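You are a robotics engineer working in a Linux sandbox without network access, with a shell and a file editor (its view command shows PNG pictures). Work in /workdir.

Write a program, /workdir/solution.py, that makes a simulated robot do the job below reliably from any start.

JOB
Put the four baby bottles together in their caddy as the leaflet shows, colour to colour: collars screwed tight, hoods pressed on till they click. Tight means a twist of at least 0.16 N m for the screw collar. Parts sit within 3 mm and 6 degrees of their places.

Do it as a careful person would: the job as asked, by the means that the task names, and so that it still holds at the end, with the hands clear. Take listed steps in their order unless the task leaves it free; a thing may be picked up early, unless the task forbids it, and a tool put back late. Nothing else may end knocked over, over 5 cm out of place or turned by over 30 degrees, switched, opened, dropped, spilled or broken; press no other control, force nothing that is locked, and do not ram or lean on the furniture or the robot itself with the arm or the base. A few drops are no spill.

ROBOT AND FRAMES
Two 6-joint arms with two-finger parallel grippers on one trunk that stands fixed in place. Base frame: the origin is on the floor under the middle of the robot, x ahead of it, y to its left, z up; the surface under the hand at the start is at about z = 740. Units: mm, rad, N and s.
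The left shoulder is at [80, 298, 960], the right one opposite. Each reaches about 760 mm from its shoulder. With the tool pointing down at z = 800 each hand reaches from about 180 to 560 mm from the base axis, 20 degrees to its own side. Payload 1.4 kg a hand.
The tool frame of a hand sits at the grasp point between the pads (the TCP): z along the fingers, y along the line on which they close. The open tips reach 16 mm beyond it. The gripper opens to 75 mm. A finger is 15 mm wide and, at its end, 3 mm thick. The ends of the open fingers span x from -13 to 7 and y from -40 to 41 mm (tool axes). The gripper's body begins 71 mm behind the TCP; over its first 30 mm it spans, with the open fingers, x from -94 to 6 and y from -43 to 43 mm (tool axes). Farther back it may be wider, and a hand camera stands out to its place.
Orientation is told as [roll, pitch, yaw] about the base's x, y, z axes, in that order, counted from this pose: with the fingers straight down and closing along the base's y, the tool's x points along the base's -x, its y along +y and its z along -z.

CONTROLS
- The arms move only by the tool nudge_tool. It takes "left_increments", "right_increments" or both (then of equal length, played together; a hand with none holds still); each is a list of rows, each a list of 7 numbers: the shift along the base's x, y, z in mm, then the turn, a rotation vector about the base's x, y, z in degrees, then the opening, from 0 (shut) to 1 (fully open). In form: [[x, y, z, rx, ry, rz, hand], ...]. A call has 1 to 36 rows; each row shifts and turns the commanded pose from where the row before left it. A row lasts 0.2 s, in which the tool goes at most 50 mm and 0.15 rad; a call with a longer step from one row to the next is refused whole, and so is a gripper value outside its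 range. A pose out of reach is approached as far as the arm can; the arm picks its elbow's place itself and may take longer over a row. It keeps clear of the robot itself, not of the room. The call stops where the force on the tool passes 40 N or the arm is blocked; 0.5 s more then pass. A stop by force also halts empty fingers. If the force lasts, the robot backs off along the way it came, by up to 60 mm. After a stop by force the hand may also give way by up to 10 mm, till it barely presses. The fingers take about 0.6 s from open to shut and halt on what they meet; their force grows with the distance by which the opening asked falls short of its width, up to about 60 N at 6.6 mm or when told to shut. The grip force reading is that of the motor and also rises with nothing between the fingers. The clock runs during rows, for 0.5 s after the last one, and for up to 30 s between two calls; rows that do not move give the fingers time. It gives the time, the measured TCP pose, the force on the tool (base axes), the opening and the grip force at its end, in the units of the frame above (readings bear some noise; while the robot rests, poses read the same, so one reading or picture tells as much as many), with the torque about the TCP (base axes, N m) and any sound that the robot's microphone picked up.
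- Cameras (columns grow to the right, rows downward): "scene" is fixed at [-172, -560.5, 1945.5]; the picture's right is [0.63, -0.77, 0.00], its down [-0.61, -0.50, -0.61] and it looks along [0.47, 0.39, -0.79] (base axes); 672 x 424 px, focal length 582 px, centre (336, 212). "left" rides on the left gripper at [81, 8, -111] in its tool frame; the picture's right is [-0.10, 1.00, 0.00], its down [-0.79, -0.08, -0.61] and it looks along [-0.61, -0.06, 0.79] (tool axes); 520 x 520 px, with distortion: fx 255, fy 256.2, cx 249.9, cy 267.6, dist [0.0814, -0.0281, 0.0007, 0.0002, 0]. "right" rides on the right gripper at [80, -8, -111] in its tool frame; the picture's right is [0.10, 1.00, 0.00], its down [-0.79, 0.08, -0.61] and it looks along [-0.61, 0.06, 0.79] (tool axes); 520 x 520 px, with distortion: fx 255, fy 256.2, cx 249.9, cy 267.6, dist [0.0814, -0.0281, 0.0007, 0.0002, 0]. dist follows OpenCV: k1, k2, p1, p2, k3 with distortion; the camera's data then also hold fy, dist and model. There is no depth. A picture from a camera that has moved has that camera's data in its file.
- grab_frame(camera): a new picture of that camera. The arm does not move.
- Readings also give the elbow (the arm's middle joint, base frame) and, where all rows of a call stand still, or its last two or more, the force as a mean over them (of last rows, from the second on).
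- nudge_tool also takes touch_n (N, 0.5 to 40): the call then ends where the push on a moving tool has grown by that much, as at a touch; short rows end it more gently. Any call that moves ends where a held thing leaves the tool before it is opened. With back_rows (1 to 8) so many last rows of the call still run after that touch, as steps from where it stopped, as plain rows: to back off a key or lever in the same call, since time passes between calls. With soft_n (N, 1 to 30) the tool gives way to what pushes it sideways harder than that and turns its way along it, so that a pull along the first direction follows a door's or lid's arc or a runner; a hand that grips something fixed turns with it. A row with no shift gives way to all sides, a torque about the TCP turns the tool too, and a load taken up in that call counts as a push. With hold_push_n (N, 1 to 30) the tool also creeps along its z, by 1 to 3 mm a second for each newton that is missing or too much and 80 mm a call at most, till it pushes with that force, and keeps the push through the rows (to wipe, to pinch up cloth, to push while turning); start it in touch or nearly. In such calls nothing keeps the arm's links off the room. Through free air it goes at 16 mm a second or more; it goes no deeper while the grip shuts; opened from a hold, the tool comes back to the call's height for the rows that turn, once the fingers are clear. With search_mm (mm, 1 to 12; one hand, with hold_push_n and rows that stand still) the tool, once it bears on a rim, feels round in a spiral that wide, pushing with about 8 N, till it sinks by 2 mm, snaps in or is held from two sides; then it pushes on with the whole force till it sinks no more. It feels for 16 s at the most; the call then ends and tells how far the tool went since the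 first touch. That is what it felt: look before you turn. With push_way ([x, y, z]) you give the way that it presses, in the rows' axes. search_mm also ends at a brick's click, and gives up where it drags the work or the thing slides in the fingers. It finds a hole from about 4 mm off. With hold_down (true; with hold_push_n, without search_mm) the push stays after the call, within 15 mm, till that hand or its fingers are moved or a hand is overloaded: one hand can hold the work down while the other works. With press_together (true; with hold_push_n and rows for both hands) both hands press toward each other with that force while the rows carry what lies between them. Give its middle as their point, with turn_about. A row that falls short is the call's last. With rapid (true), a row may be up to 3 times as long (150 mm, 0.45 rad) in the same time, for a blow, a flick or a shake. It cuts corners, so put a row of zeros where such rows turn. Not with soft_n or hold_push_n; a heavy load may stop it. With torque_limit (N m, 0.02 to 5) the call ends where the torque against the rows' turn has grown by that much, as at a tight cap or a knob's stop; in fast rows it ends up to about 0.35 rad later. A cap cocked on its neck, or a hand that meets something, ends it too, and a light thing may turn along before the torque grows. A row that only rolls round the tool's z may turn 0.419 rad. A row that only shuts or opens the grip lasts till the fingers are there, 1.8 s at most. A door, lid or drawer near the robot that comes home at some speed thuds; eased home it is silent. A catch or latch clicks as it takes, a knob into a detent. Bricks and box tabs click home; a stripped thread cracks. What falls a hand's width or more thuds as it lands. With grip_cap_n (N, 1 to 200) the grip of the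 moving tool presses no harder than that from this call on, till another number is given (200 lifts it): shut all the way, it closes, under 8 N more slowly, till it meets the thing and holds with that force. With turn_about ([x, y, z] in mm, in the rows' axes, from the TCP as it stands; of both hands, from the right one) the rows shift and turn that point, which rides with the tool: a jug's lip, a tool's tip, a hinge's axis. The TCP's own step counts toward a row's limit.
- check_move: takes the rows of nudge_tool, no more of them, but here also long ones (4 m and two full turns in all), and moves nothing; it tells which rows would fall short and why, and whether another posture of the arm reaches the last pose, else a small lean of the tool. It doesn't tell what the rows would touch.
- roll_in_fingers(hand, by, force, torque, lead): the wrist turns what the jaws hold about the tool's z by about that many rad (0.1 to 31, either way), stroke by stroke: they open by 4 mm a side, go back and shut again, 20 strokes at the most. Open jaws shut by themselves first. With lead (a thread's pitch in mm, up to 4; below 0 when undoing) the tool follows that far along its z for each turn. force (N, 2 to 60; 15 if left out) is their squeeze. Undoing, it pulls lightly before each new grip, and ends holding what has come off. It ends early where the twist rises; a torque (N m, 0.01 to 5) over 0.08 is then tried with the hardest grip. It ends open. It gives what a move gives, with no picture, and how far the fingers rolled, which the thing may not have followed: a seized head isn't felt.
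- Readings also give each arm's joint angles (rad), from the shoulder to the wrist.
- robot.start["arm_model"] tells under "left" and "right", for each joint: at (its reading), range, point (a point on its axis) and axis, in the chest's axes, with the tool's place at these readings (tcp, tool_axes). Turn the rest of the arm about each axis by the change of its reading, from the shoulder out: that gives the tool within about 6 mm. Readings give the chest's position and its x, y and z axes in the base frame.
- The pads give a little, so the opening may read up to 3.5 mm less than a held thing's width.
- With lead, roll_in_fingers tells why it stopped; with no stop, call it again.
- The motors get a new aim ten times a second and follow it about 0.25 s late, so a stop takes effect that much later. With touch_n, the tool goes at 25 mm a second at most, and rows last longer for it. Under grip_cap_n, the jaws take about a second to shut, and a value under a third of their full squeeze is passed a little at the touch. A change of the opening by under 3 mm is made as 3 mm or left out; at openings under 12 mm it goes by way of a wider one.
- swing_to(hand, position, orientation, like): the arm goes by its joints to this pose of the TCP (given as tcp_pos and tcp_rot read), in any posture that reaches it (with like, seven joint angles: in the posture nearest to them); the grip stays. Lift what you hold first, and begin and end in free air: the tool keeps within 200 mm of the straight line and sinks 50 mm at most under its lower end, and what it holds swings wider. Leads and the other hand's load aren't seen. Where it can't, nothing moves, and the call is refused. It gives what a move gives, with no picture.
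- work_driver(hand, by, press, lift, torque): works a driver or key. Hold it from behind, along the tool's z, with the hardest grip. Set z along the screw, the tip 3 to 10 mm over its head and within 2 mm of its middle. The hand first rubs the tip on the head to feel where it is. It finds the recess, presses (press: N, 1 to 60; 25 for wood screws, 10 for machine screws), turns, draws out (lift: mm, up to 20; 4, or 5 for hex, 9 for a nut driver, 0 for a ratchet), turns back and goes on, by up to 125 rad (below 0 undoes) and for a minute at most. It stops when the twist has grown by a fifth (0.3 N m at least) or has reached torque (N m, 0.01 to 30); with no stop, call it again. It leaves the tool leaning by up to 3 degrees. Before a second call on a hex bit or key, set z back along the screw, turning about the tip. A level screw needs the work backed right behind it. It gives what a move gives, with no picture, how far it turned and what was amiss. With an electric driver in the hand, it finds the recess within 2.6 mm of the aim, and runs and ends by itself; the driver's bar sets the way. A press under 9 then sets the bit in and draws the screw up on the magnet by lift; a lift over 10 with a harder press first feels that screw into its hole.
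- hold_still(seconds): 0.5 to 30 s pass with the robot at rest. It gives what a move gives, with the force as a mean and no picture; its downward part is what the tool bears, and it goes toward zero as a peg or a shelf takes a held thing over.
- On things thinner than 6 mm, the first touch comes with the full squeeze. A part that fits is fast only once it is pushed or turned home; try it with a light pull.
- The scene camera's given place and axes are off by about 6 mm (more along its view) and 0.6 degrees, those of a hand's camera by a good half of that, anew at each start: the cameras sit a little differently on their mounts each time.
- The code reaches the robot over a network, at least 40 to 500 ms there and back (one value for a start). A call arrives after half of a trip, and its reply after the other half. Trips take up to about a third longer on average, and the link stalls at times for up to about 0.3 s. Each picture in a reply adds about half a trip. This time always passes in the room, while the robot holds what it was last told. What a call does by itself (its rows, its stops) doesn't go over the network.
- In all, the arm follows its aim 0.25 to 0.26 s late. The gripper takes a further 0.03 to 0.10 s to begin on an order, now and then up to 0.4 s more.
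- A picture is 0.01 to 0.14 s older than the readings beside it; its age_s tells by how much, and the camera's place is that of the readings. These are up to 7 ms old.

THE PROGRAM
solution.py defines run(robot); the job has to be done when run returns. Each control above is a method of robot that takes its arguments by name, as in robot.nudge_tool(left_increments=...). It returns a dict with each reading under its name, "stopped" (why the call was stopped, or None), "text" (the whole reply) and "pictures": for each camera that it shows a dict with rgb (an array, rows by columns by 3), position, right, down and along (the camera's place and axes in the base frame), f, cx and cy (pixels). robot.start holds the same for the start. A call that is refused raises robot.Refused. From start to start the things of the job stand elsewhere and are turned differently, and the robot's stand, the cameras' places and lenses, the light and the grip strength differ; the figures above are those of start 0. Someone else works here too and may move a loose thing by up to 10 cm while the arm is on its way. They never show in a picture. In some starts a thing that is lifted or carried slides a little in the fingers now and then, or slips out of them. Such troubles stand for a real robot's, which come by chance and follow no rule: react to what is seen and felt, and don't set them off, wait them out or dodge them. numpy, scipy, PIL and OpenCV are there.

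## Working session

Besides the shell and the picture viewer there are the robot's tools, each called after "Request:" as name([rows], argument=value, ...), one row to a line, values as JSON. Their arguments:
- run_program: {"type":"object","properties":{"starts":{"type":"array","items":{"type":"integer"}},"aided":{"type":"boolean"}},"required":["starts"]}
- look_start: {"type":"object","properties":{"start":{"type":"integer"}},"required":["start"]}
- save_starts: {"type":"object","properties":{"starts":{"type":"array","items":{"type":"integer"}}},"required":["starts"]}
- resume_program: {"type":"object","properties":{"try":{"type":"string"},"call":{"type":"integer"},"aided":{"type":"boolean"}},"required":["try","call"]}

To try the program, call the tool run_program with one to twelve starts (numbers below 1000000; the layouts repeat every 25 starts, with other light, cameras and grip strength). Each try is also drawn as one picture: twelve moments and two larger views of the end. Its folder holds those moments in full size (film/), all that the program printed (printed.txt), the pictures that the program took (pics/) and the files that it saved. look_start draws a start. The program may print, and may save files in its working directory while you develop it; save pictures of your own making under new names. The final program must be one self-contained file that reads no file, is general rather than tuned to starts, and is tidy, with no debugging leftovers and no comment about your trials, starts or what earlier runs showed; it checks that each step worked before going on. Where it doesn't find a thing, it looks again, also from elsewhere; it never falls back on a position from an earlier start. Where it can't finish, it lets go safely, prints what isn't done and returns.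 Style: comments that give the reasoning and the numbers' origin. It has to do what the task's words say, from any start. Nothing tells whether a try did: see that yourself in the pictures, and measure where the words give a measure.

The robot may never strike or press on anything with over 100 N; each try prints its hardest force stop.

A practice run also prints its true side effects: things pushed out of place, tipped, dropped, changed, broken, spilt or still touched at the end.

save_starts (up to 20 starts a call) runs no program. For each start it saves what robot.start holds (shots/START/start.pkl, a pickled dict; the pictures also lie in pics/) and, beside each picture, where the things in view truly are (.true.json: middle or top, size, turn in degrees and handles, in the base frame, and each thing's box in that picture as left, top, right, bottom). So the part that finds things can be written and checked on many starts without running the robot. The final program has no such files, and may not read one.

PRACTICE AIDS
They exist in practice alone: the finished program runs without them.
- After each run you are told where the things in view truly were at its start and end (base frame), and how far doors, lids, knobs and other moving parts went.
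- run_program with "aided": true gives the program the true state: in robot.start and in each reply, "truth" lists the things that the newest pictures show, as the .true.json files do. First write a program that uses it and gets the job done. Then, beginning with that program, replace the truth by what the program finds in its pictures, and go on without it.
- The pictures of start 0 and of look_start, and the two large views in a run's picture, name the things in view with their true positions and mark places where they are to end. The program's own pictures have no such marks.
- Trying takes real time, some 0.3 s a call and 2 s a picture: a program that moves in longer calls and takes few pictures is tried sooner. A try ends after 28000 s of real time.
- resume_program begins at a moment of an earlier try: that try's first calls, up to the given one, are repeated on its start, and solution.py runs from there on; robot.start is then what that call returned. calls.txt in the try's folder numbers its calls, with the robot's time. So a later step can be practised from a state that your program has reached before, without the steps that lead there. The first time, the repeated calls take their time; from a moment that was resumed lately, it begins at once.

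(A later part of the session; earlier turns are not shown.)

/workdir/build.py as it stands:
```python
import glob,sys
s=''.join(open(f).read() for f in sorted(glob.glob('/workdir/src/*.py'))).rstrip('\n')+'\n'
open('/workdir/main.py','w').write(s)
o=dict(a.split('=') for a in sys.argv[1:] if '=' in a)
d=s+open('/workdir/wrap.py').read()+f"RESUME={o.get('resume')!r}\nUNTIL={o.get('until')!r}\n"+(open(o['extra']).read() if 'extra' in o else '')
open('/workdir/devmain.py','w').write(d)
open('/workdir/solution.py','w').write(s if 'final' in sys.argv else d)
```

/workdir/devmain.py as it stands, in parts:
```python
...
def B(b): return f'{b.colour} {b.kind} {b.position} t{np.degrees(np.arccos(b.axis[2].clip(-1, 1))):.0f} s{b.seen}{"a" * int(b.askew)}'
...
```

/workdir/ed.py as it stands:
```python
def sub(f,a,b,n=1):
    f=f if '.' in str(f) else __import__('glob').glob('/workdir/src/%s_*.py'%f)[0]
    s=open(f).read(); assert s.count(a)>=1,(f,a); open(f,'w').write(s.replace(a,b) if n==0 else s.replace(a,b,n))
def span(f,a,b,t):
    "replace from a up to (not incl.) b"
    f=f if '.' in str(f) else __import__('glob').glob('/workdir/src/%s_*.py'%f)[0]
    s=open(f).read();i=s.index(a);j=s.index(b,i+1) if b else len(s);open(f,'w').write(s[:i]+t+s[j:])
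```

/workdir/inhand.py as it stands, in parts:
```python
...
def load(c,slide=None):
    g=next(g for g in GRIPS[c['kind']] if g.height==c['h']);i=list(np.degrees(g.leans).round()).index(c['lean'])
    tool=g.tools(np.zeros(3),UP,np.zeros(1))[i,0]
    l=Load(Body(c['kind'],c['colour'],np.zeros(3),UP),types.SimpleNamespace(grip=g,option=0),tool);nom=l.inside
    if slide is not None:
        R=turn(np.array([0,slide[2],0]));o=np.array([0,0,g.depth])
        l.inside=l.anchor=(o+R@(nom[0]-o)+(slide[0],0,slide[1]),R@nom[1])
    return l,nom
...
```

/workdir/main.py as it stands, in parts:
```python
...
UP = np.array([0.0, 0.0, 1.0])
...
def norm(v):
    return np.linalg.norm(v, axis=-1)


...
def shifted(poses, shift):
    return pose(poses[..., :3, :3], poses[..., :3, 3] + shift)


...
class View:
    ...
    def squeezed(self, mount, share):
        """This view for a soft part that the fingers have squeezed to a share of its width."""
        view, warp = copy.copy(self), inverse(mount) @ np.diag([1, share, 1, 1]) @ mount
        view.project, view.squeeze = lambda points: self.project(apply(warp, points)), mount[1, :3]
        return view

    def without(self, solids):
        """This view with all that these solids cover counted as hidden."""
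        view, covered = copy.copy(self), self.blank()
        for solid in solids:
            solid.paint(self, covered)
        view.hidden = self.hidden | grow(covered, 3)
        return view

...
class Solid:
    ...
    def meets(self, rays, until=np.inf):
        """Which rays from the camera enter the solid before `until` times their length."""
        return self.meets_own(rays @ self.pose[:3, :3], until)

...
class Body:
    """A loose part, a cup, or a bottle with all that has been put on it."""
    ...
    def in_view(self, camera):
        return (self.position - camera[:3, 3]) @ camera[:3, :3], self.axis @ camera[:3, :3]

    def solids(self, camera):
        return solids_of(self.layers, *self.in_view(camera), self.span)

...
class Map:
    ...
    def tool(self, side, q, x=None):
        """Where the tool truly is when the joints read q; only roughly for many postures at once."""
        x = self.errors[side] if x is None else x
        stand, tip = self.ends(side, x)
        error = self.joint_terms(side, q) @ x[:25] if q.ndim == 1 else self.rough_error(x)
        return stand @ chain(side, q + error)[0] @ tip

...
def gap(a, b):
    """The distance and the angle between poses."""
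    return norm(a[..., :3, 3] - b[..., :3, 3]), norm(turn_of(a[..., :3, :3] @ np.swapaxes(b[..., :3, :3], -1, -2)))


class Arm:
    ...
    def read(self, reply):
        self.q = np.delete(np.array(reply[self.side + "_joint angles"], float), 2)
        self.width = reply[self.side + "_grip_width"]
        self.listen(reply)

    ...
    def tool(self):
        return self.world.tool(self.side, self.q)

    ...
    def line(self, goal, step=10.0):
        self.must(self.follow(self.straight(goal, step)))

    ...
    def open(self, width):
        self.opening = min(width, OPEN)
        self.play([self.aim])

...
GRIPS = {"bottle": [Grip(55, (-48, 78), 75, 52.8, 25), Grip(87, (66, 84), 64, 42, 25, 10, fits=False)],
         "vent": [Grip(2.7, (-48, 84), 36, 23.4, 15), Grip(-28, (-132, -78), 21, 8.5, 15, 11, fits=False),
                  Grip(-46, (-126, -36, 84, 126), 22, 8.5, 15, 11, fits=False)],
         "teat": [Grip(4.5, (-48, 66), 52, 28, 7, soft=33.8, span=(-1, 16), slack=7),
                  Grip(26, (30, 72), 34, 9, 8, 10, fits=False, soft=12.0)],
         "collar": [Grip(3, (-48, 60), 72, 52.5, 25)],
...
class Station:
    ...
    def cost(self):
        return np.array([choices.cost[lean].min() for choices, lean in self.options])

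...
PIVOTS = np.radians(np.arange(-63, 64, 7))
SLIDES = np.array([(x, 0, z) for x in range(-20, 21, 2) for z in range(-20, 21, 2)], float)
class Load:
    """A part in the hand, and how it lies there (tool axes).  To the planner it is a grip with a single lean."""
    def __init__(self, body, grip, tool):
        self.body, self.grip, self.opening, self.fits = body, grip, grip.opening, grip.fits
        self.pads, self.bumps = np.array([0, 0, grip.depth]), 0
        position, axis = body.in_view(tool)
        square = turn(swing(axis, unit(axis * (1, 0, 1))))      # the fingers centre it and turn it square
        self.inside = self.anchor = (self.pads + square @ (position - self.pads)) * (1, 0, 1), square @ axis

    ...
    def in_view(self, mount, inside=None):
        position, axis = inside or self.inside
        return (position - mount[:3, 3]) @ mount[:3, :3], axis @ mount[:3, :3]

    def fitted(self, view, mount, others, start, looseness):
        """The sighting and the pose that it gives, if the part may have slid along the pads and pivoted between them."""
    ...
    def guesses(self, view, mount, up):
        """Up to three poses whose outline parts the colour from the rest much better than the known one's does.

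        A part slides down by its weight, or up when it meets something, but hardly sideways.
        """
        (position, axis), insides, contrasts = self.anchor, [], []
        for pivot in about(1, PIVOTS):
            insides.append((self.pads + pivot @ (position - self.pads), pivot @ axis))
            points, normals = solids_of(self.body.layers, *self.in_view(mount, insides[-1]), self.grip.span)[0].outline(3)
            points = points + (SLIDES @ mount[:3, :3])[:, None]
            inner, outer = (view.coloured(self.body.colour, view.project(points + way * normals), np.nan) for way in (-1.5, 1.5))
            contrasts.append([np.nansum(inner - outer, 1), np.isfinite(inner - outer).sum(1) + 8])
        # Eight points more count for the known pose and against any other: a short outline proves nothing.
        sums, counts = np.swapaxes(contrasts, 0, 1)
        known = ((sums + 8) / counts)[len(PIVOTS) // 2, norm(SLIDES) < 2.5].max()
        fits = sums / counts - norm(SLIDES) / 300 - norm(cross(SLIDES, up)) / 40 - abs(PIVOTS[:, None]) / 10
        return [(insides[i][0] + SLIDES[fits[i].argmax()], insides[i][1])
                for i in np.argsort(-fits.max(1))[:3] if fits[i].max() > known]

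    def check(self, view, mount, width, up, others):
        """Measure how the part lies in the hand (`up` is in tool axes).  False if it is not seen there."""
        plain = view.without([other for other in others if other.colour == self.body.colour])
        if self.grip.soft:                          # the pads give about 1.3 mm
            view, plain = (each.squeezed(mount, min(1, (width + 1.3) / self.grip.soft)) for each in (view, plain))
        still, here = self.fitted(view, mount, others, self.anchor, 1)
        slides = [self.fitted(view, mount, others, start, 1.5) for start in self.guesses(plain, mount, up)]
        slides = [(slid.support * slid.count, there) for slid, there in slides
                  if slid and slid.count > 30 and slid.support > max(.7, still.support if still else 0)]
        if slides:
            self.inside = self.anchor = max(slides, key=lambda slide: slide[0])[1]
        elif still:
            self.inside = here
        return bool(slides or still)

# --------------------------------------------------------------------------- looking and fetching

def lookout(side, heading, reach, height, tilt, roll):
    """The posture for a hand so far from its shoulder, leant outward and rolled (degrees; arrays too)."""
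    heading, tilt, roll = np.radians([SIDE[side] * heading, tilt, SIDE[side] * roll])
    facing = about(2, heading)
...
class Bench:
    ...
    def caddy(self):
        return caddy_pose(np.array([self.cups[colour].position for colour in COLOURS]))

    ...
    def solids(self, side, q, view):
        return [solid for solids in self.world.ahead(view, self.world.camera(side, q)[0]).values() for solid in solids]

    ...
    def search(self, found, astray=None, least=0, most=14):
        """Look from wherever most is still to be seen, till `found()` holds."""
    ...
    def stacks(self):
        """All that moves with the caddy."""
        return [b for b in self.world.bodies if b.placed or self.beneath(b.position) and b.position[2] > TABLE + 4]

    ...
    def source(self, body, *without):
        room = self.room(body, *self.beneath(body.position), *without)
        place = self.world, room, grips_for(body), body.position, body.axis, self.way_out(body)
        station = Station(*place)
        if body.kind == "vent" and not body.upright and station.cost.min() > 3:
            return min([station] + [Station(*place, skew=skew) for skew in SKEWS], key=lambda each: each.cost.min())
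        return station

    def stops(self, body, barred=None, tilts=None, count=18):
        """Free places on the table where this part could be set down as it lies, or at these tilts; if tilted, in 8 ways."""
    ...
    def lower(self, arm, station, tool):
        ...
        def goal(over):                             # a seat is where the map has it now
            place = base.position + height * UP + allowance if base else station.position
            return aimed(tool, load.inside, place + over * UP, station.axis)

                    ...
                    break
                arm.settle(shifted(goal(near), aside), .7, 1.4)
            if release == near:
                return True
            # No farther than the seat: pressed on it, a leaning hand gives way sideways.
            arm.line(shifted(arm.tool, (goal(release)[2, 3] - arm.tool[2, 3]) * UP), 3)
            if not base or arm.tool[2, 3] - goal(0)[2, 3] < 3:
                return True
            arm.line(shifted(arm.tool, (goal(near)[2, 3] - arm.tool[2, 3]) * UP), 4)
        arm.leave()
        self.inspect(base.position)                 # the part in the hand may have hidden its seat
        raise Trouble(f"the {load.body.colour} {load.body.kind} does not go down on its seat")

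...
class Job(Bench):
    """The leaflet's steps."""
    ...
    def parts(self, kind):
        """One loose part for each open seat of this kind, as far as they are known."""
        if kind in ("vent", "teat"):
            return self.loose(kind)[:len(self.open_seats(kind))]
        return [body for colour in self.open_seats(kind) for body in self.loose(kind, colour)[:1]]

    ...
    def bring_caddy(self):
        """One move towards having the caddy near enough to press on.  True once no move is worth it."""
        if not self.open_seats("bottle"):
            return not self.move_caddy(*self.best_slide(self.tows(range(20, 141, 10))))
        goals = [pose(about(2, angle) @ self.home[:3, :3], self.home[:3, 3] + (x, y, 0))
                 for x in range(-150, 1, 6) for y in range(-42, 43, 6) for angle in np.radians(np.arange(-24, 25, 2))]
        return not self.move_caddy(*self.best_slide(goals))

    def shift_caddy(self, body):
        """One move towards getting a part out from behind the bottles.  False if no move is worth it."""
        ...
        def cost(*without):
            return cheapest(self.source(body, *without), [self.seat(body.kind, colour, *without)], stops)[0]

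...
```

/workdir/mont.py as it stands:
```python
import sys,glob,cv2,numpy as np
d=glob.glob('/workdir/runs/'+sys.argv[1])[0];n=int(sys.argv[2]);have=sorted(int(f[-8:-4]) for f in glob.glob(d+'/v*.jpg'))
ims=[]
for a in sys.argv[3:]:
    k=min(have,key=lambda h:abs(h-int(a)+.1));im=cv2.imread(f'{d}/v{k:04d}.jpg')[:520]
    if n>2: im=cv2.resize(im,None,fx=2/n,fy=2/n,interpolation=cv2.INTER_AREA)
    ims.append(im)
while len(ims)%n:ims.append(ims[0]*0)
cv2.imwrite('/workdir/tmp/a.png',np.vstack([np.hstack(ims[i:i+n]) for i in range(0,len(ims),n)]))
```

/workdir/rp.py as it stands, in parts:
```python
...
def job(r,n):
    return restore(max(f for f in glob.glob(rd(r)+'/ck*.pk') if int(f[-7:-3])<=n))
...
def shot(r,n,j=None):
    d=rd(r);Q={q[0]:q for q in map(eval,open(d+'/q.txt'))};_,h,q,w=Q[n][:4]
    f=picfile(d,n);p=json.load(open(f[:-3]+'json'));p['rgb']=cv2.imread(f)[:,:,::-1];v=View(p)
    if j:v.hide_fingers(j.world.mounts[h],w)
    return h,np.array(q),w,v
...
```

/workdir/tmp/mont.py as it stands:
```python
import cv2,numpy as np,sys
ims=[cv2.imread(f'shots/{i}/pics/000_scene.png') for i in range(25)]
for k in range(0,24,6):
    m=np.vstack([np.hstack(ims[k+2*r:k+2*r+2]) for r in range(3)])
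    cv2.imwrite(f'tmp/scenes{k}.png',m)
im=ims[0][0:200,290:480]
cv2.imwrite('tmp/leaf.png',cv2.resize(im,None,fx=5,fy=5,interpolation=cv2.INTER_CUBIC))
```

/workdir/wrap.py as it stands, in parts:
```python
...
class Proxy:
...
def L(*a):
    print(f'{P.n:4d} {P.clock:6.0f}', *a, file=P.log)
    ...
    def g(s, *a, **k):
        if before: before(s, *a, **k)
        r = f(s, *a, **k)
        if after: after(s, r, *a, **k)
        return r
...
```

```bash
cd /workdir; W=170 ./lg 069_start74 480 830 'TROUBLE|TAKE|PUT|STAND|ASIDE|shift|make_room|take|put|==' | cut -c1-170 | head -60
```

```text
 541 1177 TROUBLE the blue vent does not go down on its seat
 542 1177 put q [6. 84. 153. 99. 155. 4.] [385.9 270. 759.9] [1. 0. 0.2]
 547 1193 TROUBLE the left arm stopped: something is in the way
 548 1193 put q [-9. 84. 153. 100. 157. -10.] [385.9 330. 759.9] [1. 0. 0.2]
 549 1198 TROUBLE the left arm stopped: stopped in row 5 (left hand): the held thing left the tool; the commanded pose is now the measured one
 551 1200 == fit vent real 745 wait 620
 556 1209 == fit vent real 749 wait 624
 556 1209 take grip 2.7 lean 42.0 open 36 cost 0.4 0.4 seat [564.9 106.2 848.] [0. 0. 1.]
 568 1235 put q [24. 76. 134. 53. 107. -69.] [564.9 106.2 848.] [0. 0. 1.]
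 580 1269 put q [15. 71. 163. 7. 72. -71.] [564.9 106.2 848.] [0. 0. 1.]
 606 1322 == fit vent real 821 wait 689
 610 1332 == fit vent real 826 wait 693
 610 1332 take grip 2.7 lean -36.0 open 36 cost 1.3 2.2 seat [565. 106.2 848.] [0. 0. 1.]
 626 1366 put q [11. 98. 107. 97. 96. 183.] [565. 106.2 848.] [0. 0. 1.]
 636 1388 == fit vent real 859 wait 723
 642 1404 == fit vent real 867 wait 729
 642 1404 take grip 2.7 lean -36.0 open 36 cost 0.7 2.2 seat [565. 106.2 848.1] [0. 0. 1.]
 653 1425 put q [10. 97. 108. 97. 95. 183.] [565. 106.2 848.1] [0. 0. 1.]
 701 1537 TROUBLE the blue vent cannot be put there as it lies in the fingers
 702 1537 put q [6. 66. 180. 47. 159. 4.] [474.1 270. 759.9] [-1. 0. 0.2]
 712 1559 == fit vent real 979 wait 833
 712 1559 take grip 2.7 lean 60.0 open 36 cost 1.5 0.8 seat [565.1 106.2 848.1] [0. 0. 1.]
 726 1592 put q [70. 85. 141. -22. 160. 4.] [565.1 106.2 848.1] [0. 0. 1.]
 733 1612 TROUBLE the right arm stopped: something is in the way
 735 1615 put q [39. 84. 160. 90. 173. -36.] [381.2 -228.8 759.5] [0.7 0.7 0.2]
 745 1637 == fit vent real 1018 wait 869
 745 1637 take grip 2.7 lean 54.0 open 36 cost 0.6 0.7 seat [565.1 106.1 848.1] [0. 0. 1.]
 761 1674 put q [19. 68. 160. 16. 91. -62.] [565.1 106.1 848.1] [0. 0. 1.]
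 773 1700 == fit vent real 1055 wait 901
 779 1713 == fit vent real 1064 wait 908
 779 1713 take grip 2.7 lean 42.0 open 36 cost 0.5 0.4 seat [565.1 106.1 848.1] [0. 0. 1.]
 790 1735 put q [25. 76. 132. 55. 107. -69.] [565.1 106.1 848.1] [0. 0. 1.]
 798 1760 put q [15. 71. 162. 9. 72. -72.] [565.1 106.1 848.1] [0. 0. 1.]
 813 1790 == fit vent real 1116 wait 954
 817 1800 == fit vent real 1121 wait 958
 817 1800 take grip -28 lean -78.0 open 21 cost 0.5 0.1 RELAY [358.8 461.2 759.5] [-0.7 0.7 0.2]
 828 1831 put q [-32. 61. 196. 58. 160. -116.] [358.8 461.2 759.5] [-0.7 0.7 0.2]
```

```bash
cd /workdir; W=190 ./lg 069_start74 440 612 '' | cut -c1-190 | grep -v 'settle\|follow\|line' | awk 'NR<=12 || /== fit|look|TROUBLE|put|take/' | tail -n 62 | cut -c1-170; W=100 ./lg 069_start74 0 3300 'take' | awk '{print $NF, $0}' | grep -o 'seat \[[0-9]*\.[0-9]* -\?[0-9]*\|RELAY' | cut -c1-9 | sort | uniq -c
```

```text
 445 998 look l n3 sig [0.3 0.2 0.2] load UNSEEN in [14.1 0.1 18.8] a-68.8 w23.1 at [565.5 106.2 859.] T [58.4 -13.2 5.5] tilt 71 - - | -pink bottle [564.9 106.3 748.1] t
 448 1002 look l n3 sig [0.3 0.2 0.2] load UNSEEN in [14.1 0.1 18.8] a-68.8 w23.1 at [570.8 104.4 859.] T [59.6 -12.9 5.5] tilt 73 - - | -pink bottle [564.9 106.3 748.] t
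 451 1008 look l n3 sig [0.3 0.2 0.2] load UNSEEN in [14.1 0.1 18.8] a-68.8 w23.1 at [565. 105.8 859.9] T [59.2 -13.8 5.5] tilt 73 - - | -pink bottle [564.9 106.3 748.] t
 454 1012 look l n2 sig [0.3 0.3 0.3] load UNSEEN in [14.1 0.1 18.8] a-68.8 w23.1 at [569. 104.2 858.4] T [60.7 -13.9 5.9] tilt 75 - - | -pink bottle [564.9 106.3 748.] t
 456 1015 look l n3 sig [0.3 0.2 0.2] load UNSEEN in [14.1 0.1 18.8] a-68.8 w23.1 at [565.7 105.6 858.7] T [59.7 -13.2 5.7] tilt 73 - - | -pink bottle [564.9 106.3 748.] 
 461 1026 look l n2 sig [0.3 0.3 0.3] load UNSEEN in [14.1 0.1 18.8] a-68.8 w23.1 at [567. 106.1 859.9] T [60.5 -12.7 6.] tilt 74 - - | -pink bottle [564.9 106.3 748.] t0
 464 1030 look l n3 sig [0.3 0.2 0.2] load UNSEEN in [14.1 0.1 18.8] a-68.8 w23.1 at [570.4 103.9 858.3] T [60.6 -13.1 5.5] tilt 76 - - | -pink bottle [564.9 106.3 748.] 
 468 1039 look l n3 sig [0.3 0.2 0.2] load UNSEEN in [14.1 0.1 18.8] a-68.8 w23.1 at [563.2 106. 858.5] T [62.1 -13.3 6.6] tilt 79 - - | -pink bottle [564.9 106.3 748.] t
 471 1042 look l n3 sig [0.3 0.2 0.2] load UNSEEN in [14.1 0.1 18.8] a-68.8 w23.1 at [567.6 103.8 858.5] T [63.2 -12.7 6.4] tilt 83 - - | -pink bottle [564.9 106.2 748.] 
 477 1056 look l n3 sig [0.3 0.2 0.2] load UNSEEN in [14.1 0.1 18.8] a-68.8 w23.1 at [563.7 107. 859.5] T [63. -12.8 6.] tilt 82 - - | -pink bottle [564.9 106.2 748.] t0 
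 482 1067 look l n3 sig [0.3 0.2 0.2] load UNSEEN in [14.1 0.1 18.8] a-68.8 w23.1 at [565.2 108.1 859.] T [62.5 -12.9 7.5] tilt 82 - - | -pink bottle [564.9 106.2 748.] t
 485 1071 look l n3 sig [0.3 0.2 0.2] load UNSEEN in [14.1 0.1 18.8] a-68.8 w23.1 at [569.7 106.3 860.4] T [63.4 -12.6 7.4] tilt 85 - - | -pink bottle [564.9 106.2 748.] 
 487 1074 look l n3 sig [0.3 0.2 0.2] load UNSEEN in [14.1 0.1 18.8] a-68.8 w23.1 at [565.7 105.4 860.4] T [63.2 -12.3 7.] tilt 84 - - | -pink bottle [564.9 106.2 748.] t
 489 1078 look l n3 sig [0.3 0.2 0.2] load UNSEEN in [14.1 0.1 18.8] a-68.8 w23.1 at [564.7 104.7 859.5] T [63.1 -13.5 7.5] tilt 83 - - | -pink bottle [564.9 106.2 748.] 
 492 1082 look l n3 sig [0.3 0.2 0.2] load UNSEEN in [14.1 0.1 18.8] a-68.8 w23.1 at [568.1 103. 858.3] T [64. -12.4 7.] tilt 86 - - | -pink bottle [564.9 106.2 748.] t0 
 497 1092 look l n3 sig [0.3 0.2 0.2] load UNSEEN in [14.1 0.1 18.8] a-68.8 w23.1 at [562.6 102.3 860.2] T [63.4 -13.1 6.6] tilt 85 - - | -pink bottle [564.9 106.2 748.] 
 503 1106 look l n3 sig [0.3 0.2 0.2] load UNSEEN in [14.1 0.1 18.8] a-68.8 w23.1 at [561.9 103.8 860.1] T [64. -12.7 6.7] tilt 85 - - | -pink bottle [564.9 106.2 748.] t
 506 1110 look l n3 sig [0.3 0.2 0.2] load UNSEEN in [14.1 0.1 18.8] a-68.8 w23.1 at [566.1 102.1 857.7] T [64. -11.5 7.] tilt 87 - - | -pink bottle [564.9 106.2 748.] t0
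 510 1118 look l n3 sig [0.3 0.2 0.2] load UNSEEN in [14.1 0.1 18.8] a-68.8 w23.1 at [566.9 102.8 857.8] T [63.1 -12.7 8.] tilt 85 - - | -pink bottle [564.9 106.2 748.] t
 514 1126 look l n3 sig [0.3 0.2 0.2] load UNSEEN in [14.1 0.1 18.8] a-68.8 w23.1 at [567.4 104.7 858.3] T [64.6 -12. 7.5] tilt 85 - - | -pink bottle [564.9 106.2 748.] t
 520 1140 look l n3 sig [0.3 0.2 0.2] load UNSEEN in [14.1 0.1 18.8] a-68.8 w23.1 at [567.4 103.2 858.1] T [63.5 -13.1 7.7] tilt 85 - - | -pink bottle [564.9 106.2 748.] 
 523 1144 look l n3 sig [0.3 0.2 0.2] load UNSEEN in [14.1 0.1 18.8] a-68.8 w23.1 at [571. 102.5 859.6] T [64.1 -11.8 7.1] tilt 87 - - | -pink bottle [564.9 106.2 748.] t
 528 1154 look l n3 sig [0.3 0.2 0.2] load UNSEEN in [14.1 0.1 18.8] a-68.8 w23.1 at [567.2 108. 858.7] T [63.8 -12.8 7.1] tilt 85 - - | -pink bottle [564.9 106.2 748.] t
 531 1158 look l n3 sig [0.3 0.2 0.2] load UNSEEN in [14.1 0.1 18.8] a-68.8 w23.1 at [569.4 107. 859.4] T [63.8 -12.4 7.7] tilt 88 - - | -pink bottle [564.9 106.2 748.] t
 533 1162 look l n3 sig [0.3 0.2 0.2] load UNSEEN in [14.1 0.1 18.8] a-68.8 w23.1 at [562.1 108.2 859.3] T [64. -12.5 7.4] tilt 87 - - | -pink bottle [564.9 106.2 748.] t
 539 1173 look l n5 sig [0.4 0.4 0.4] load UNSEEN in [14.1 0.1 18.8] a-68.8 w23.1 at [508.6 81.4 975.3] T [52.2 10.9 0.3] tilt 48 - - | -pink bottle [564.9 106.2 748.] t0
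 541 1177 look l n5 sig [0.2 0.4 0.3] load UNSEEN in [14.1 0.1 18.8] a-68.8 w23.1 at [440.5 109.5 979.2] T [31. 32.2 -2.4] tilt 37 - - | -pink bottle [564.9 106.2 748.] t
 541 1177 TROUBLE the blue vent does not go down on its seat
 542 1177 look l n5 sig [0.2 0.4 0.2] load UNSEEN in [14.1 0.1 18.8] a-68.8 w23.1 at [440.5 109.6 979.3] T [30.9 32.1 -2.5] tilt 37 - - | -pink bottle [564.9 106.2 748.] 
 542 1177 put q [6. 84. 153. 99. 155. 4.] [385.9 270. 759.9] [1. 0. 0.2]
 544 1184 look l n3 load UNSEEN in [14.1 0.1 18.8] a-68.8 w23.2 at [381.6 267.4 819.1] T [17.1 3.1 -4.7] tilt 14 - -
 547 1193 TROUBLE the left arm stopped: something is in the way
 548 1193 look l n3 load UNSEEN in [14.1 0.1 18.8] a-68.8 w23.2 at [380.5 267.7 819.5] T [18.2 3.8 -5.2] tilt 14 - -
 548 1193 put q [-9. 84. 153. 100. 157. -10.] [385.9 330. 759.9] [1. 0. 0.2]
 549 1198 TROUBLE the left arm stopped: stopped in row 5 (left hand): the held thing left the tool; the commanded pose is now the measured one
 551 1200 == fit vent real 745 wait 620
 554 1205 look l n7
 556 1209 look l n7
 556 1209 == fit vent real 749 wait 624
 556 1209 take grip 2.7 lean 42.0 open 36 cost 0.4 0.4 seat [564.9 106.2 848.] [0. 0. 1.]
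 558 1217 look l n2 | +blue vent [397.6 293.8 759.6] t79 s3 T [6.2 -56.5 0.1] tilt 78
 560 1221 look l n2 | +blue vent [397.7 293.8 759.6] t79 s4 T [6.1 -56.5 0.1] tilt 78
 562 1225 look l n2 | +blue vent [397.7 293.8 759.7] t79 s5 T [6.1 -56.5 0.1] tilt 78
 565 1230 look l n2 | +blue vent [397.7 293.9 759.7] t79 s6 T [6.1 -56.6 0.] tilt 78
 568 1235 look l n1 load ok in [9.4 -0.1 17.2] a-41.9 w23.4 at [397.8 293.6 778.6] T [7.5 -56.1 0.1] tilt 78 - 0.93/160 | Xblue vent [397.7 293.9 759.7] t79 s6 T [7.6 -56
 568 1235 put q [24. 76. 134. 53. 107. -69.] [564.9 106.2 848.] [0. 0. 1.]
 570 1243 look l n4 sig [0.3 0.2 0.3] load ok in [9.4 -0.1 17.3] a-42.0 w23.4 at [565.8 106.5 943.] T [-5.8 6.5 0.3] tilt 0 0.93/160 0.93/160 | -pink bottle [564.9 106.2 
 573 1252 look l n5 sig [0.2 0.3 0.3] load UNSEEN in [9.4 -0.1 17.3] a-42.0 w23.4 at [563.7 105.7 857.4] T [-24.7 17.2 0.9] tilt 20 - 0.67/78 | -pink bottle [564.9 106.2 
 579 1265 look l n3 sig [0.2 0.3 0.2] load ok in [11.5 -0.2 13.7] a-61.5 w23.4 at [561. 109.8 858.1] T [-22. 14.2 -0.7] tilt 20 - 0.70/86 | -pink bottle [564.9 106.2 748.
 580 1269 put q [15. 71. 163. 7. 72. -71.] [564.9 106.2 848.] [0. 0. 1.]
 582 1271 look l n2 sig [0.3 0.5 0.4] load ok in [11.5 -0.3 14.] a-61.5 w23.4 at [565.6 106.3 943.5] T [-5.6 3.7 -0.2] tilt 0 0.70/86 0.74/131 | -pink bottle [564.9 106.2
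 587 1284 look l n3 sig [0.3 0.4 0.3] load UNSEEN in [11.5 -0.3 14.] a-61.5 w23.3 at [565.7 107.1 859.2] T [-23.1 18.5 0.9] tilt 21 - 0.53/75 | -pink bottle [565. 106.2 7
 591 1293 look l n2 sig [0.3 0.4 0.3] load UNSEEN in [11.5 -0.3 14.] a-61.5 w23.3 at [565.3 107.1 858.3] T [-24.3 18.4 0.7] tilt 22 0.51/70 0.52/72 | -pink bottle [565. 1
 597 1306 look l n4 sig [0.2 0.4 0.2] load UNSEEN in [11.5 -0.3 14.] a-61.5 w23.3 at [566.1 106.3 859.9] T [-24.1 19.1 0.] tilt 22 0.59/83 - | -pink bottle [565. 106.2 74
 601 1315 look l n2 sig [0.2 0.4 0.3] load UNSEEN in [11.5 -0.3 14.] a-61.5 w23.3 at [564.6 106.6 858.1] T [-25.1 18. 0.7] tilt 23 0.55/82 - | -pink bottle [565. 106.2 74
 606 1322 look l n4 | -pink bottle [565. 106.2 748.] t0 s38 T [34.7 -28.9 16.8] tilt 42 | -blue vent [566.3 106.6 848.] t0 s1 T [-31.3 -72.6 0.3] tilt 0
 606 1322 == fit vent real 821 wait 689
 608 1327 look l n9
 610 1332 look l n7
 610 1332 == fit vent real 826 wait 693
 610 1332 take grip 2.7 lean -36.0 open 36 cost 1.3 2.2 seat [565. 106.2 848.] [0. 0. 1.]
 612 1338 look l n7 | +blue vent [486.5 172.6 760.1] t84 s3 T [-1.2 -5.9 0.2] tilt 84
     20 RELAY
      1 seat [509
      1 seat [510
      1 seat [535
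      1 seat [538
      1 seat [563
      2 seat [564
     58 seat [565
      7 seat [566
      1 seat [590
      1 seat [591
```

```bash
cd /workdir; W=330 ./lg 069_start74 395 445 '' | grep -v 'settle\|follow\|line' | sed 's/sig \[[^]]*\]//' | cut -c1-250 | tail -n 26
```

```text
 399 898 look r n5 | +blue vent [339.9 -324.6 759.] t74 s7 T [-2.8 0. 0.4] tilt 73
 401 901 look r n2 | -blue vent [339.9 -324.6 759.] t74 s7 T [-2.9 0. 0.4] tilt 73
 403 904 look r n1 | -blue vent [339.9 -324.6 759.] t74 s7 T [-2.9 0. 0.4] tilt 73
 404 907 shut 8.2 34.4
 406 909 look r n2 load ok in [-37. -0.1 8.1] a-85.3 w8.2 at [340.4 -325.6 778.7] T [-2. 0.5 0.2] tilt 74 0.82/62 0.80/41 | Xblue vent [339.9 -324.6 759.] t74 s7 T [-1.5 -0.5 19.9] tilt 74
 406 909 put q [83. 77. 163. 57. 150. 3.] [366.2 26.2 759.5] [0.7 0.7 0.2]
 408 914 look r n4 load ok in [-37.3 0.2 7.8] a-85.0 w8.2 at [363. 29.7 784.1] T [-3.3 1.8 0.7] tilt 76 0.80/41 0.78/40
 415 926 look r n6 | +blue vent [364.2 24.8 759.6] t79 s2 T [-3. 2.5 0.1] tilt 78
 415 926 == fit vent real 565 wait 460
 415 926 search
 415 926 take grip 2.7 lean 54.0 open 36 cost 0.4 0.6 seat [564.8 106.3 848.1] [0. 0. 1.]
 416 934 approach left blue vent [364.2 24.8 759.6] t79 s2 q [40. 87. 161. 73. 108. 109.]
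 418 938 look l n7 | +blue vent [364. 24.7 759.7] t79 s3 T [-2.8 2.6 -0.] tilt 78
 420 942 look l n6 | +blue vent [364. 24.7 759.7] t78 s4 T [-2.8 2.6 0.] tilt 78
 422 946 look l n3 | +blue vent [364. 24.6 759.7] t78 s5 T [-2.8 2.7 0.1] tilt 78
 424 949 look l n4 | +blue vent [364. 24.6 759.6] t78 s6 T [-2.8 2.7 0.1] tilt 78
 425 952 shut 23.1 10.8
 427 954 look l n4 load ok in [10.8 -0.1 16.1] a-54.1 w23.1 at [365.2 23.9 778.] T [-2.4 2.8 0.7] tilt 78 0.78/40 0.89/169 | Xblue vent [364. 24.6 759.6] t78 s6 T [-1.2 2.1 19.1] tilt 78
 427 954 put q [38. 56. 184. -15. 167. 4.] [564.8 106.3 848.1] [0. 0. 1.]
 429 960 look l n3  load ok in [10.9 0. 15.6] a-53.8 w23.1 at [564.1 104.6 946.3] T [-3.6 5.1 -0.] tilt 1 0.89/169 0.83/154 | -pink bottle [564.8 106.3 748.1] t0 s37 T [-5.8 6.7 -0.1] tilt 0
 432 968 look l n4  load ok in [13.4 -0. 19.8] a-66.8 w23.1 at [567.2 106.2 854.4] T [-6.2 6.8 0.9] tilt 0 0.69/64 0.73/54 | +pink bottle [564.8 106.3 748.1] t0 s38 T [-5.8 6.7 -0.1] tilt 0
 432 968 SLID
 433 972 put q [39. 55. 208. -60. 169. 3.] [564.8 106.3 848.1] [0. 0. 1.]
 435 975 look l n1  load ok in [14.1 0.1 18.8] a-68.8 w23.1 at [564.9 107.2 943.5] T [8.6 1.6 1.] tilt 13 0.73/54 0.75/147 | -pink bottle [564.8 106.3 748.1] t0 s38 T [-5.8 6.7 -0.1] tilt 0
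 439 985 look l n3  load UNSEEN in [14.1 0.1 18.8] a-68.8 w23.1 at [565.4 105.4 861.5] T [56.5 -13.6 5.1] tilt 67 0.75/147 - | -pink bottle [564.8 106.3 748.1] t0 s38 T [15. -11.9 7.7] tilt 19
 445 998 look l n3  load UNSEEN in [14.1 0.1 18.8] a-68.8 w23.1 at [565.5 106.2 859.] T [58.4 -13.2 5.5] tilt 71 - - | -pink bottle [564.9 106.3 748.1] t0 s38 T [16.2 -12.8 9.] tilt 20
```

```bash
cd /workdir; ./py mont.py 069_start74 3 427 429 432 435 439 445; cat > tmp/un.py <<'E'
import glob,re,collections
C=collections.Counter();runs=collections.Counter()
for d in sorted(glob.glob('/workdir/runs/06[4579]_start*')):
    if '069_start74' in d: continue
    kind=None;row=0
    for l in open(d+'/log.txt'):
        m=re.search(r'== fit (\w+)',l)
        if m: kind=m[1]
        if ' look ' in l and ' load ' in l:
            u='UNSEEN' in l;C[kind,u]+=1
            if u: row+=1
            else:
                if row: runs[kind,min(row,5)]+=1
                row=0
        elif ' look ' in l:
            if row: runs[kind,min(row,5)]+=1
            row=0
print(sorted(C.items(),key=str));print(sorted(runs.items(),key=str))
E
./py tmp/un.py
```

```text
[(('bottle', False), 432), (('bottle', True), 19), (('collar', False), 392), (('collar', True), 267), (('hood', False), 176), (('hood', True), 43), (('teat', False), 296), (('teat', True), 10), (('vent', False), 505), (('vent', True), 22)]
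[(('bottle', 1), 3), (('bottle', 2), 8), (('collar', 1), 3), (('collar', 2), 2), (('collar', 3), 2), (('collar', 4), 1), (('collar', 5), 2), (('hood', 1), 16), (('hood', 2), 9), (('hood', 3), 3), (('teat', 1), 6), (('teat', 2), 2), (('vent', 1), 18), (('vent', 2), 2)]
```

View /workdir/tmp/a.png

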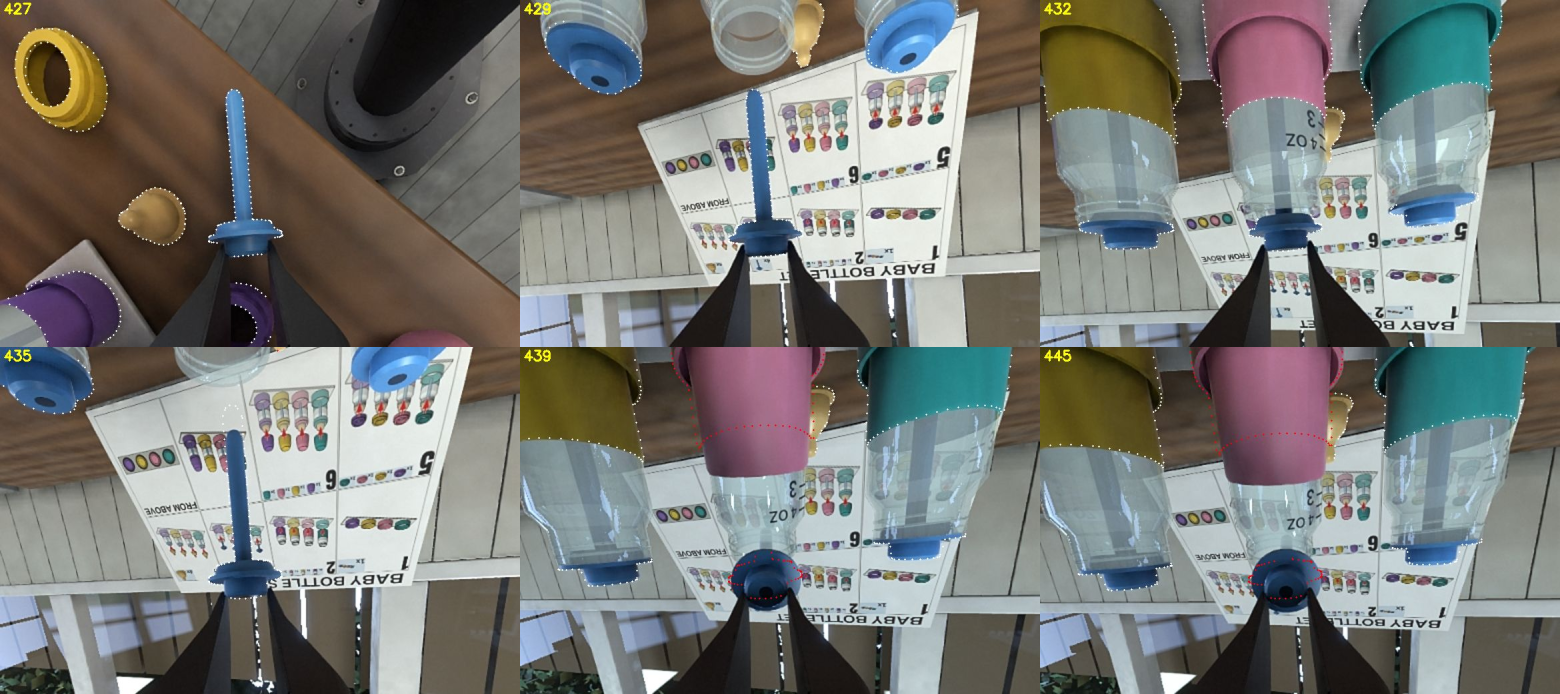

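```bash
cd /workdir; cat > tmp/un2.py <<'E'
import glob,re
for d in sorted(glob.glob('/workdir/runs/0[56]?_start*')):
    if d[-11:-8]<'058': continue
    try: L=open(d+'/log.txt').read().split('\n')
    except: continue
    kind=None;k=0;un=0
    for i,l in enumerate(L):
        m=re.search(r'== fit (\w+)',l)
        if m: kind=m[1]
        un+= kind=='collar' and 'UNSEEN' in l
        if 'SLID' in l and k<3:
            k+=1;P=[x for x in L[:i] if ' load ' in x][-2:]
            f=lambda x:re.search(r'in (\[.*?\] a\S+).*?(T \[.*?\] tilt \d+ \S+ \S+)',x)
            print(d[-11:],l.split()[0],kind,' -> '.join(' '.join(f(x).groups()) if f(x) else '?' for x in P))
    if un>8: print(d[-11:],'collar unseen',un)
E
./py tmp/un2.py | cut -c1-200; grep -n "SLID" -B6 wrap.py | head -30; grep -n "def.*fitted\|'fitted'" -A4 wrap.py
```

```text
058_start24 541 teat ? -> ?
058_start24 765 teat ? -> ?
061_start24 1031 collar ? -> ?
062_start41 484 teat ? -> ?
063_start35 467 collar ? -> ?
063_start40 873 collar ? -> ?
064_start27 494 collar ? -> ?
064_start28 632 collar ? -> ?
064_start31 616 collar ? -> ?
064_start31 875 collar ? -> ?
064_start43 collar unseen 242
065_start30 441 collar ? -> ?
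065_start34 collar unseen 9
066_start36 209 bottle ? -> ?
067_start61 455 vent ? -> ?
067_start62 177 bottle ? -> ?
067_start63 169 bottle ? -> ?
067_start67 243 vent ? -> ?
067_start69 639 vent ? -> ?
067_start69 684 vent ? -> ?
069_start73 193 bottle ? -> ?
069_start73 704 collar ? -> ?
069_start74 432 vent ? -> ?
069_start74 579 vent ? -> ?
069_start74 700 vent ? -> ?
069_start86 869 collar ? -> ?
069_start88 167 bottle ? -> ?
069_start88 collar unseen 14
138-    hook(Load, 'fitted', after=lambda s, r, *a: DBG.append(f'{r[0].support:.2f}/{r[0].count}' if r[0] else '-'))
139-    hook(Load, 'check', after=lambda s, r, *a: setattr(s, 'ok', r))
140-    hook(Bench, 'look', after=after_look)
141-    hook(Bench, 'approach', lambda s, arm, body, tool, back: (focus(body), L(' approach', arm.side, B(body), 'q', (100 * s.world.joints(arm.side, tool)).round())))
142-    hook(Bench, 'carry', lambda s, b, so, ta: setattr(P, 'target', ta))
143-    hook(Bench, 'take', lambda s, b, so, o: L(' take grip', so.options[o][0].grip.height, 'lean', np.degrees(so.options[o][0].grip.leans[so.options[o][1]]).round(), 'open', round(so.options[o][0].opening), 'cost', so.cost[o].round(1), P.target.cost[o].round(1), 'seat' if P.target.base else 'RELAY', P.target.position, P.target.axis), lambda s, r, *a: focus())
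144:    hook(Bench, 'lower', lambda s, arm, st, tool: (focus(st.base), L(' put q', (100 * s.world.joints(arm.side, tool)).round(), st.position, st.axis)), lambda s, r, *a: r or L(' SLID'))
138:    hook(Load, 'fitted', after=lambda s, r, *a: DBG.append(f'{r[0].support:.2f}/{r[0].count}' if r[0] else '-'))
139-    hook(Load, 'check', after=lambda s, r, *a: setattr(s, 'ok', r))
140-    hook(Bench, 'look', after=after_look)
141-    hook(Bench, 'approach', lambda s, arm, body, tool, back: (focus(body), L(' approach', arm.side, B(body), 'q', (100 * s.world.joints(arm.side, tool)).round())))
142-    hook(Bench, 'carry', lambda s, b, so, ta: setattr(P, 'target', ta))
```

```bash
cd /workdir; grep -h -B1 SLID runs/069_start73/log.txt | head -2 | cut -c1-220; sed -i "s/f=lambda x:.*/f=lambda x:re.search(r'(a-?[0-9.]+) w.*?(tilt \\\\d+[^|]*)',x)/" tmp/un2.py; ./py tmp/un2.py | cut -c1-170
```

```text
 193    385   look r n6 sig [0.1 0.1 0.1] load ok in [48.2  0.4 77. ] a-37.8 w52.4 at [ 488.1 -183.7  772.2] true-est [ 1.2 -1.9  4.8] tilt 1 0.89/80 0.94/80 | +purple cup [ 490.3 -182.4  740.3] t0 s26 true-est [ 4.7 -0.
 193    385  SLID
058_start24 541 teat a-19.7 tilt 20 1.00/43 0.56/31  -> a30.3 tilt 38 0.77/46 0.69/42 
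058_start24 765 teat a-42.4 tilt 12 - 0.87/143  -> a-55.2 tilt 91 0.76/140 0.75/142
061_start24 1031 collar a-48.5 tilt 0 0.69/80 0.58/64  -> a-51.1 tilt 1 0.71/67 0.77/68 
062_start41 484 teat a-51.6 tilt 0 0.91/51 0.59/66  -> a-50.5 tilt 3 0.76/84 0.76/84
063_start35 467 collar a-28.9 tilt 0 -> a-29.4 tilt 0
063_start40 873 collar a-47.5 tilt 0 -> a-51.0 tilt 0
064_start27 494 collar a-23.7 tilt 6 0.82/108 0.82/108  -> a-24.2 tilt 1 0.80/113 0.81/115 
064_start28 632 collar a-29.6 tilt 5 0.78/121 0.78/121  -> a-30.4 tilt 1 0.72/113 0.75/118 
064_start31 616 collar ? -> a-5.2 tilt 0
064_start31 875 collar a-20.3 tilt 0 0.86/123 0.91/125  -> a-23.1 tilt 3 0.77/112 0.80/115 
064_start43 collar unseen 242
065_start30 441 collar a-6.0 tilt 1 0.88/106 0.88/106  -> a-6.1 tilt 0 0.86/113 0.86/113 
065_start34 collar unseen 9
066_start36 209 bottle a49.9 tilt 174 0.58/68 0.53/62 -> a44.8 tilt 163 - 0.54/66
067_start61 455 vent a-52.0 tilt 0 - 0.68/55  -> a-52.6 tilt 0 - 0.70/59 
067_start62 177 bottle a54.1 tilt 90 - -  -> a48.1 tilt 1 - 1.00/78
067_start63 169 bottle a-54.6 tilt 1 0.84/76 0.72/129  -> a-56.1 tilt 1 0.79/95 0.86/103 
067_start67 243 vent a35.6 tilt 78 0.82/78 0.54/21  -> a17.3 tilt 23 1.00/65 1.00/61 
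067_start69 639 vent a-106.7 tilt 77 0.61/46 0.52/30  -> a-110.8 tilt 79 0.54/27 0.93/38
067_start69 684 vent a78.6 tilt 77 0.95/79 0.89/75  -> a77.4 tilt 77 0.98/113 0.98/111
069_start73 193 bottle a-36.3 tilt 1 0.92/85 0.95/157  -> a-37.8 tilt 1 0.89/80 0.94/80 
069_start73 704 collar a-5.6 tilt 0 -> a-12.2 tilt 0
069_start74 432 vent a-53.8 tilt 1 0.89/169 0.83/154  -> a-66.8 tilt 0 0.69/64 0.73/54 
069_start74 579 vent a-42.0 tilt 20 - 0.67/78  -> a-61.5 tilt 20 - 0.70/86 
069_start74 700 vent a40.0 tilt 23 0.77/20 0.70/26  -> a62.3 tilt 23 0.65/17 0.84/32 
069_start86 869 collar a-24.6 tilt 0 -> a-32.0 tilt 0
069_start88 167 bottle a-57.7 tilt 0 0.85/150 0.90/156  -> a-59.6 tilt 2 0.93/99 0.91/99 
069_start88 collar unseen 14
```

```bash
cd /workdir; cat > tmp/e.py <<'E'
from ed import *
sub(6,'''        self.pads, self.bumps = np.array([0, 0, grip.depth]), 0
''','''        self.pads, self.bumps = np.array([0, 0, grip.depth]), 0
        self.unseen = 0                             # pictures in a row that did not show it where it should be
''')
sub(6,'''        self.inside = self.anchor = (self.pads''','''        self.inside = self.anchor = self.taken = (self.pads''')
sub(6,'''        known = ((sums + 8) / counts)[len(PIVOTS) // 2, norm(SLIDES) < 2.5].max()
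''','''        known = ((sums + 8) / counts)[len(PIVOTS) // 2, norm(SLIDES) < 2.5].max()
        known -= .15 * (self.body.kind == "vent")   # a pivot only foreshortens its tube
''')
span(6,'''    def check(self''',None,'''    def check(self, view, mount, width, up, others):
        """Measure how the part lies in the hand (`up` is in tool axes)."""
        plain = view.without([other for other in others if other.colour == self.body.colour])
        if self.grip.soft:                          # the pads give about 1.3 mm
            view, plain = (each.squeezed(mount, min(1, (width + 1.3) / self.grip.soft)) for each in (view, plain))
        still, here = self.fitted(view, mount, others, self.anchor, 1)
        starts = self.guesses(plain, mount, up) + [self.taken] * (self.anchor is not self.taken)
        position, axis = self.in_view(mount)
        if self.body.kind == "vent" and any(other.kind == "clear" and other.meets((position - 60 * axis)[None], 1)[0]
                                            for other in others):
            starts = []                             # with its tube in a bottle, too little shows to tell a slide
        slides = [self.fitted(view, mount, others, start, 1.5) for start in starts]
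        slides = [(slid.support * slid.count, there) for slid, there in slides
                  if slid and slid.count > 30 and slid.support > max(.7, still.support + .06 if still else 0)]
        if slides:
            self.inside = self.anchor = max(slides, key=lambda slide: slide[0])[1]
        elif still:
            self.inside = here
        self.unseen = 0 if slides or still else self.unseen + 1
''')
sub(7,'''            arm.line(shifted(arm.tool, (goal(near)[2, 3] - arm.tool[2, 3]) * UP), 4)
''','''            arm.line(shifted(arm.tool, (goal(near)[2, 3] - arm.tool[2, 3]) * UP), 4)
            if load.unseen > 1 and load.body.kind != "collar":      # only a collar is often lost in the hand's shadow
                break
''')
sub('wrap.py',"setattr(s, 'ok', r)","setattr(s, 'ok', not s.unseen)")
E
./py tmp/e.py; python3 build.py; cat > tmp/t23.py <<'E'
from rp import *
r='069_start74';j=job(r,415)
for n,p,a in ((432,(10.9,0,15.6),-53.8),(435,(13.4,0,19.8),-66.8),(429,(10.9,0,15.6),-63.8),(429,(12.9,0,18.6),-66.8),(429,(10.9,0,15.6),-43.8),(429,(10.9,0,15.6),-53.8),(427,(10.9,0,15.6),-53.8),(427,(10.9,0,15.6),-65.8)):
    h,q,w,v=shot(r,n,j);L=M.Load.__new__(M.Load);g=GRIPS['vent'][0]
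    L.body=M.Body('vent','blue',None,UP);L.grip=g;L.pads=np.array([0,0,g.depth]);L.unseen=0
    a=np.radians(a);L.inside=L.anchor=L.taken=(np.array(p,float),np.array([np.sin(a),0,-np.cos(a)]))
    of=L.fitted;o=[]
    def f(*x): r=of(*x);o.append(r[0] and (round(float(r[0].support),2),int(r[0].count),round(float(np.degrees(np.arctan2(r[1][1][0],-r[1][1][2]))))));return r
    L.fitted=f;L.check(v,j.world.mounts[h],w,j.world.tool(h,q)[2,:3],j.solids(h,q,v))
    print(n,round(np.degrees(a)),L.inside[0],np.degrees(L.leans),L.anchor is L.taken,o)
E
./py tmp/t23.py
```

```text
432 -54 [13.38  0.01 17.81] [-53.3] True [(0.67, 62, -53)]
435 -67 [12.68 -0.04 19.52] [-55.16] False [(0.77, 150, -69), (0.92, 175, -54), (0.93, 175, -55), (0.76, 150, -69)]
429 -64 [10.46 -0.03 16.63] [-54.05] False [(0.69, 128, -65), (0.85, 160, -54), (0.87, 165, -54), (0.72, 134, -65)]
429 -67 [ 9.98 -0.09 17.57] [-54.65] False [(0.71, 132, -66), (0.87, 166, -55), (0.82, 158, -56), (0.74, 137, -66)]
429 -44 [11.58  0.12 14.43] [-52.32] True [(0.8, 146, -52), (0.82, 150, -53), (0.83, 151, -54), (0.69, 125, -52)]
429 -54 [10.94  0.03 15.6 ] [-53.75] True [(0.83, 155, -54), (0.83, 155, -54)]
427 -54 [10.92 -0.07 15.95] [-53.95] True [(0.85, 106, -54)]
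427 -66 [10.89 -0.07 16.03] [-53.9] False [(0.7, 87, -63), (0.85, 106, -54), (0.83, 102, -58)]
```

```bash
cd /workdir; W=170 ./lg 069_start70 745 754 '' | head -12 | cut -c1-170; cat > tmp/t24.py <<'E'
from rp import *
j=job('069_start70',754)
print([B(b) for b in j.world.bodies if b.kind=='teat'], j.caddy()[:3,3], j.home[:3,3])
b=j.parts('teat')[0];print(j.source(b).cost.min(),j.source(b,*j.stacks()).cost.min(), b in j.stacks())
bs=M.Job.best_slide
def f(s,*a): r=bs(s,*a);print('best',r[0][:3,3],np.degrees(gap(r[0],s.caddy())[1]),[B(x) for x in r[1]]);return r
M.Job.best_slide=f
M.Job.set_aside=lambda s,b,bar:print('aside',B(b),s.source(b).cost.min(),len(s.stops(b,bar)))
M.Job.slide_caddy=lambda s,g:print('slide') or True
print(j.caddy_ready);print(j.bring_caddy());print(j.shift_caddy(b))
E
./py tmp/t24.py
```

```text
 745 1476 look l n7
 748 1486 look r n0
 750 1489 look r n2
 750 1489 inspect [462.6 69.9 849.1]
 752 1493 look r n9
 754 1496 look r n6
 754 1496 == fit teat real 996 wait 762
 754 1496 search
 754 1496 == caddy [452.4 31.6] [445, 464, 482, 422]
 754 1496 set_aside tan teat [486.2 26.3 740.6] t0 s2
 754 1496 TROUBLE the tan teat is in the way and cannot be moved
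 754 1496 == fit teat real 998 wait 762
['tan teat [486.17  26.27 740.62] t0 s2'] [452.44  31.55 740.  ] [515.73  36.67 740.  ]Traceback (most recent call last):
  File "/workdir/tmp/t24.py", line 4, in <module>
    b=j.parts('teat')[0];print(j.source(b).cost.min(),j.source(b,*j.stacks()).cost.min(), b in j.stacks())
      ~~~~~~~~~~~~~~~^^^
IndexError: list index out of range
```

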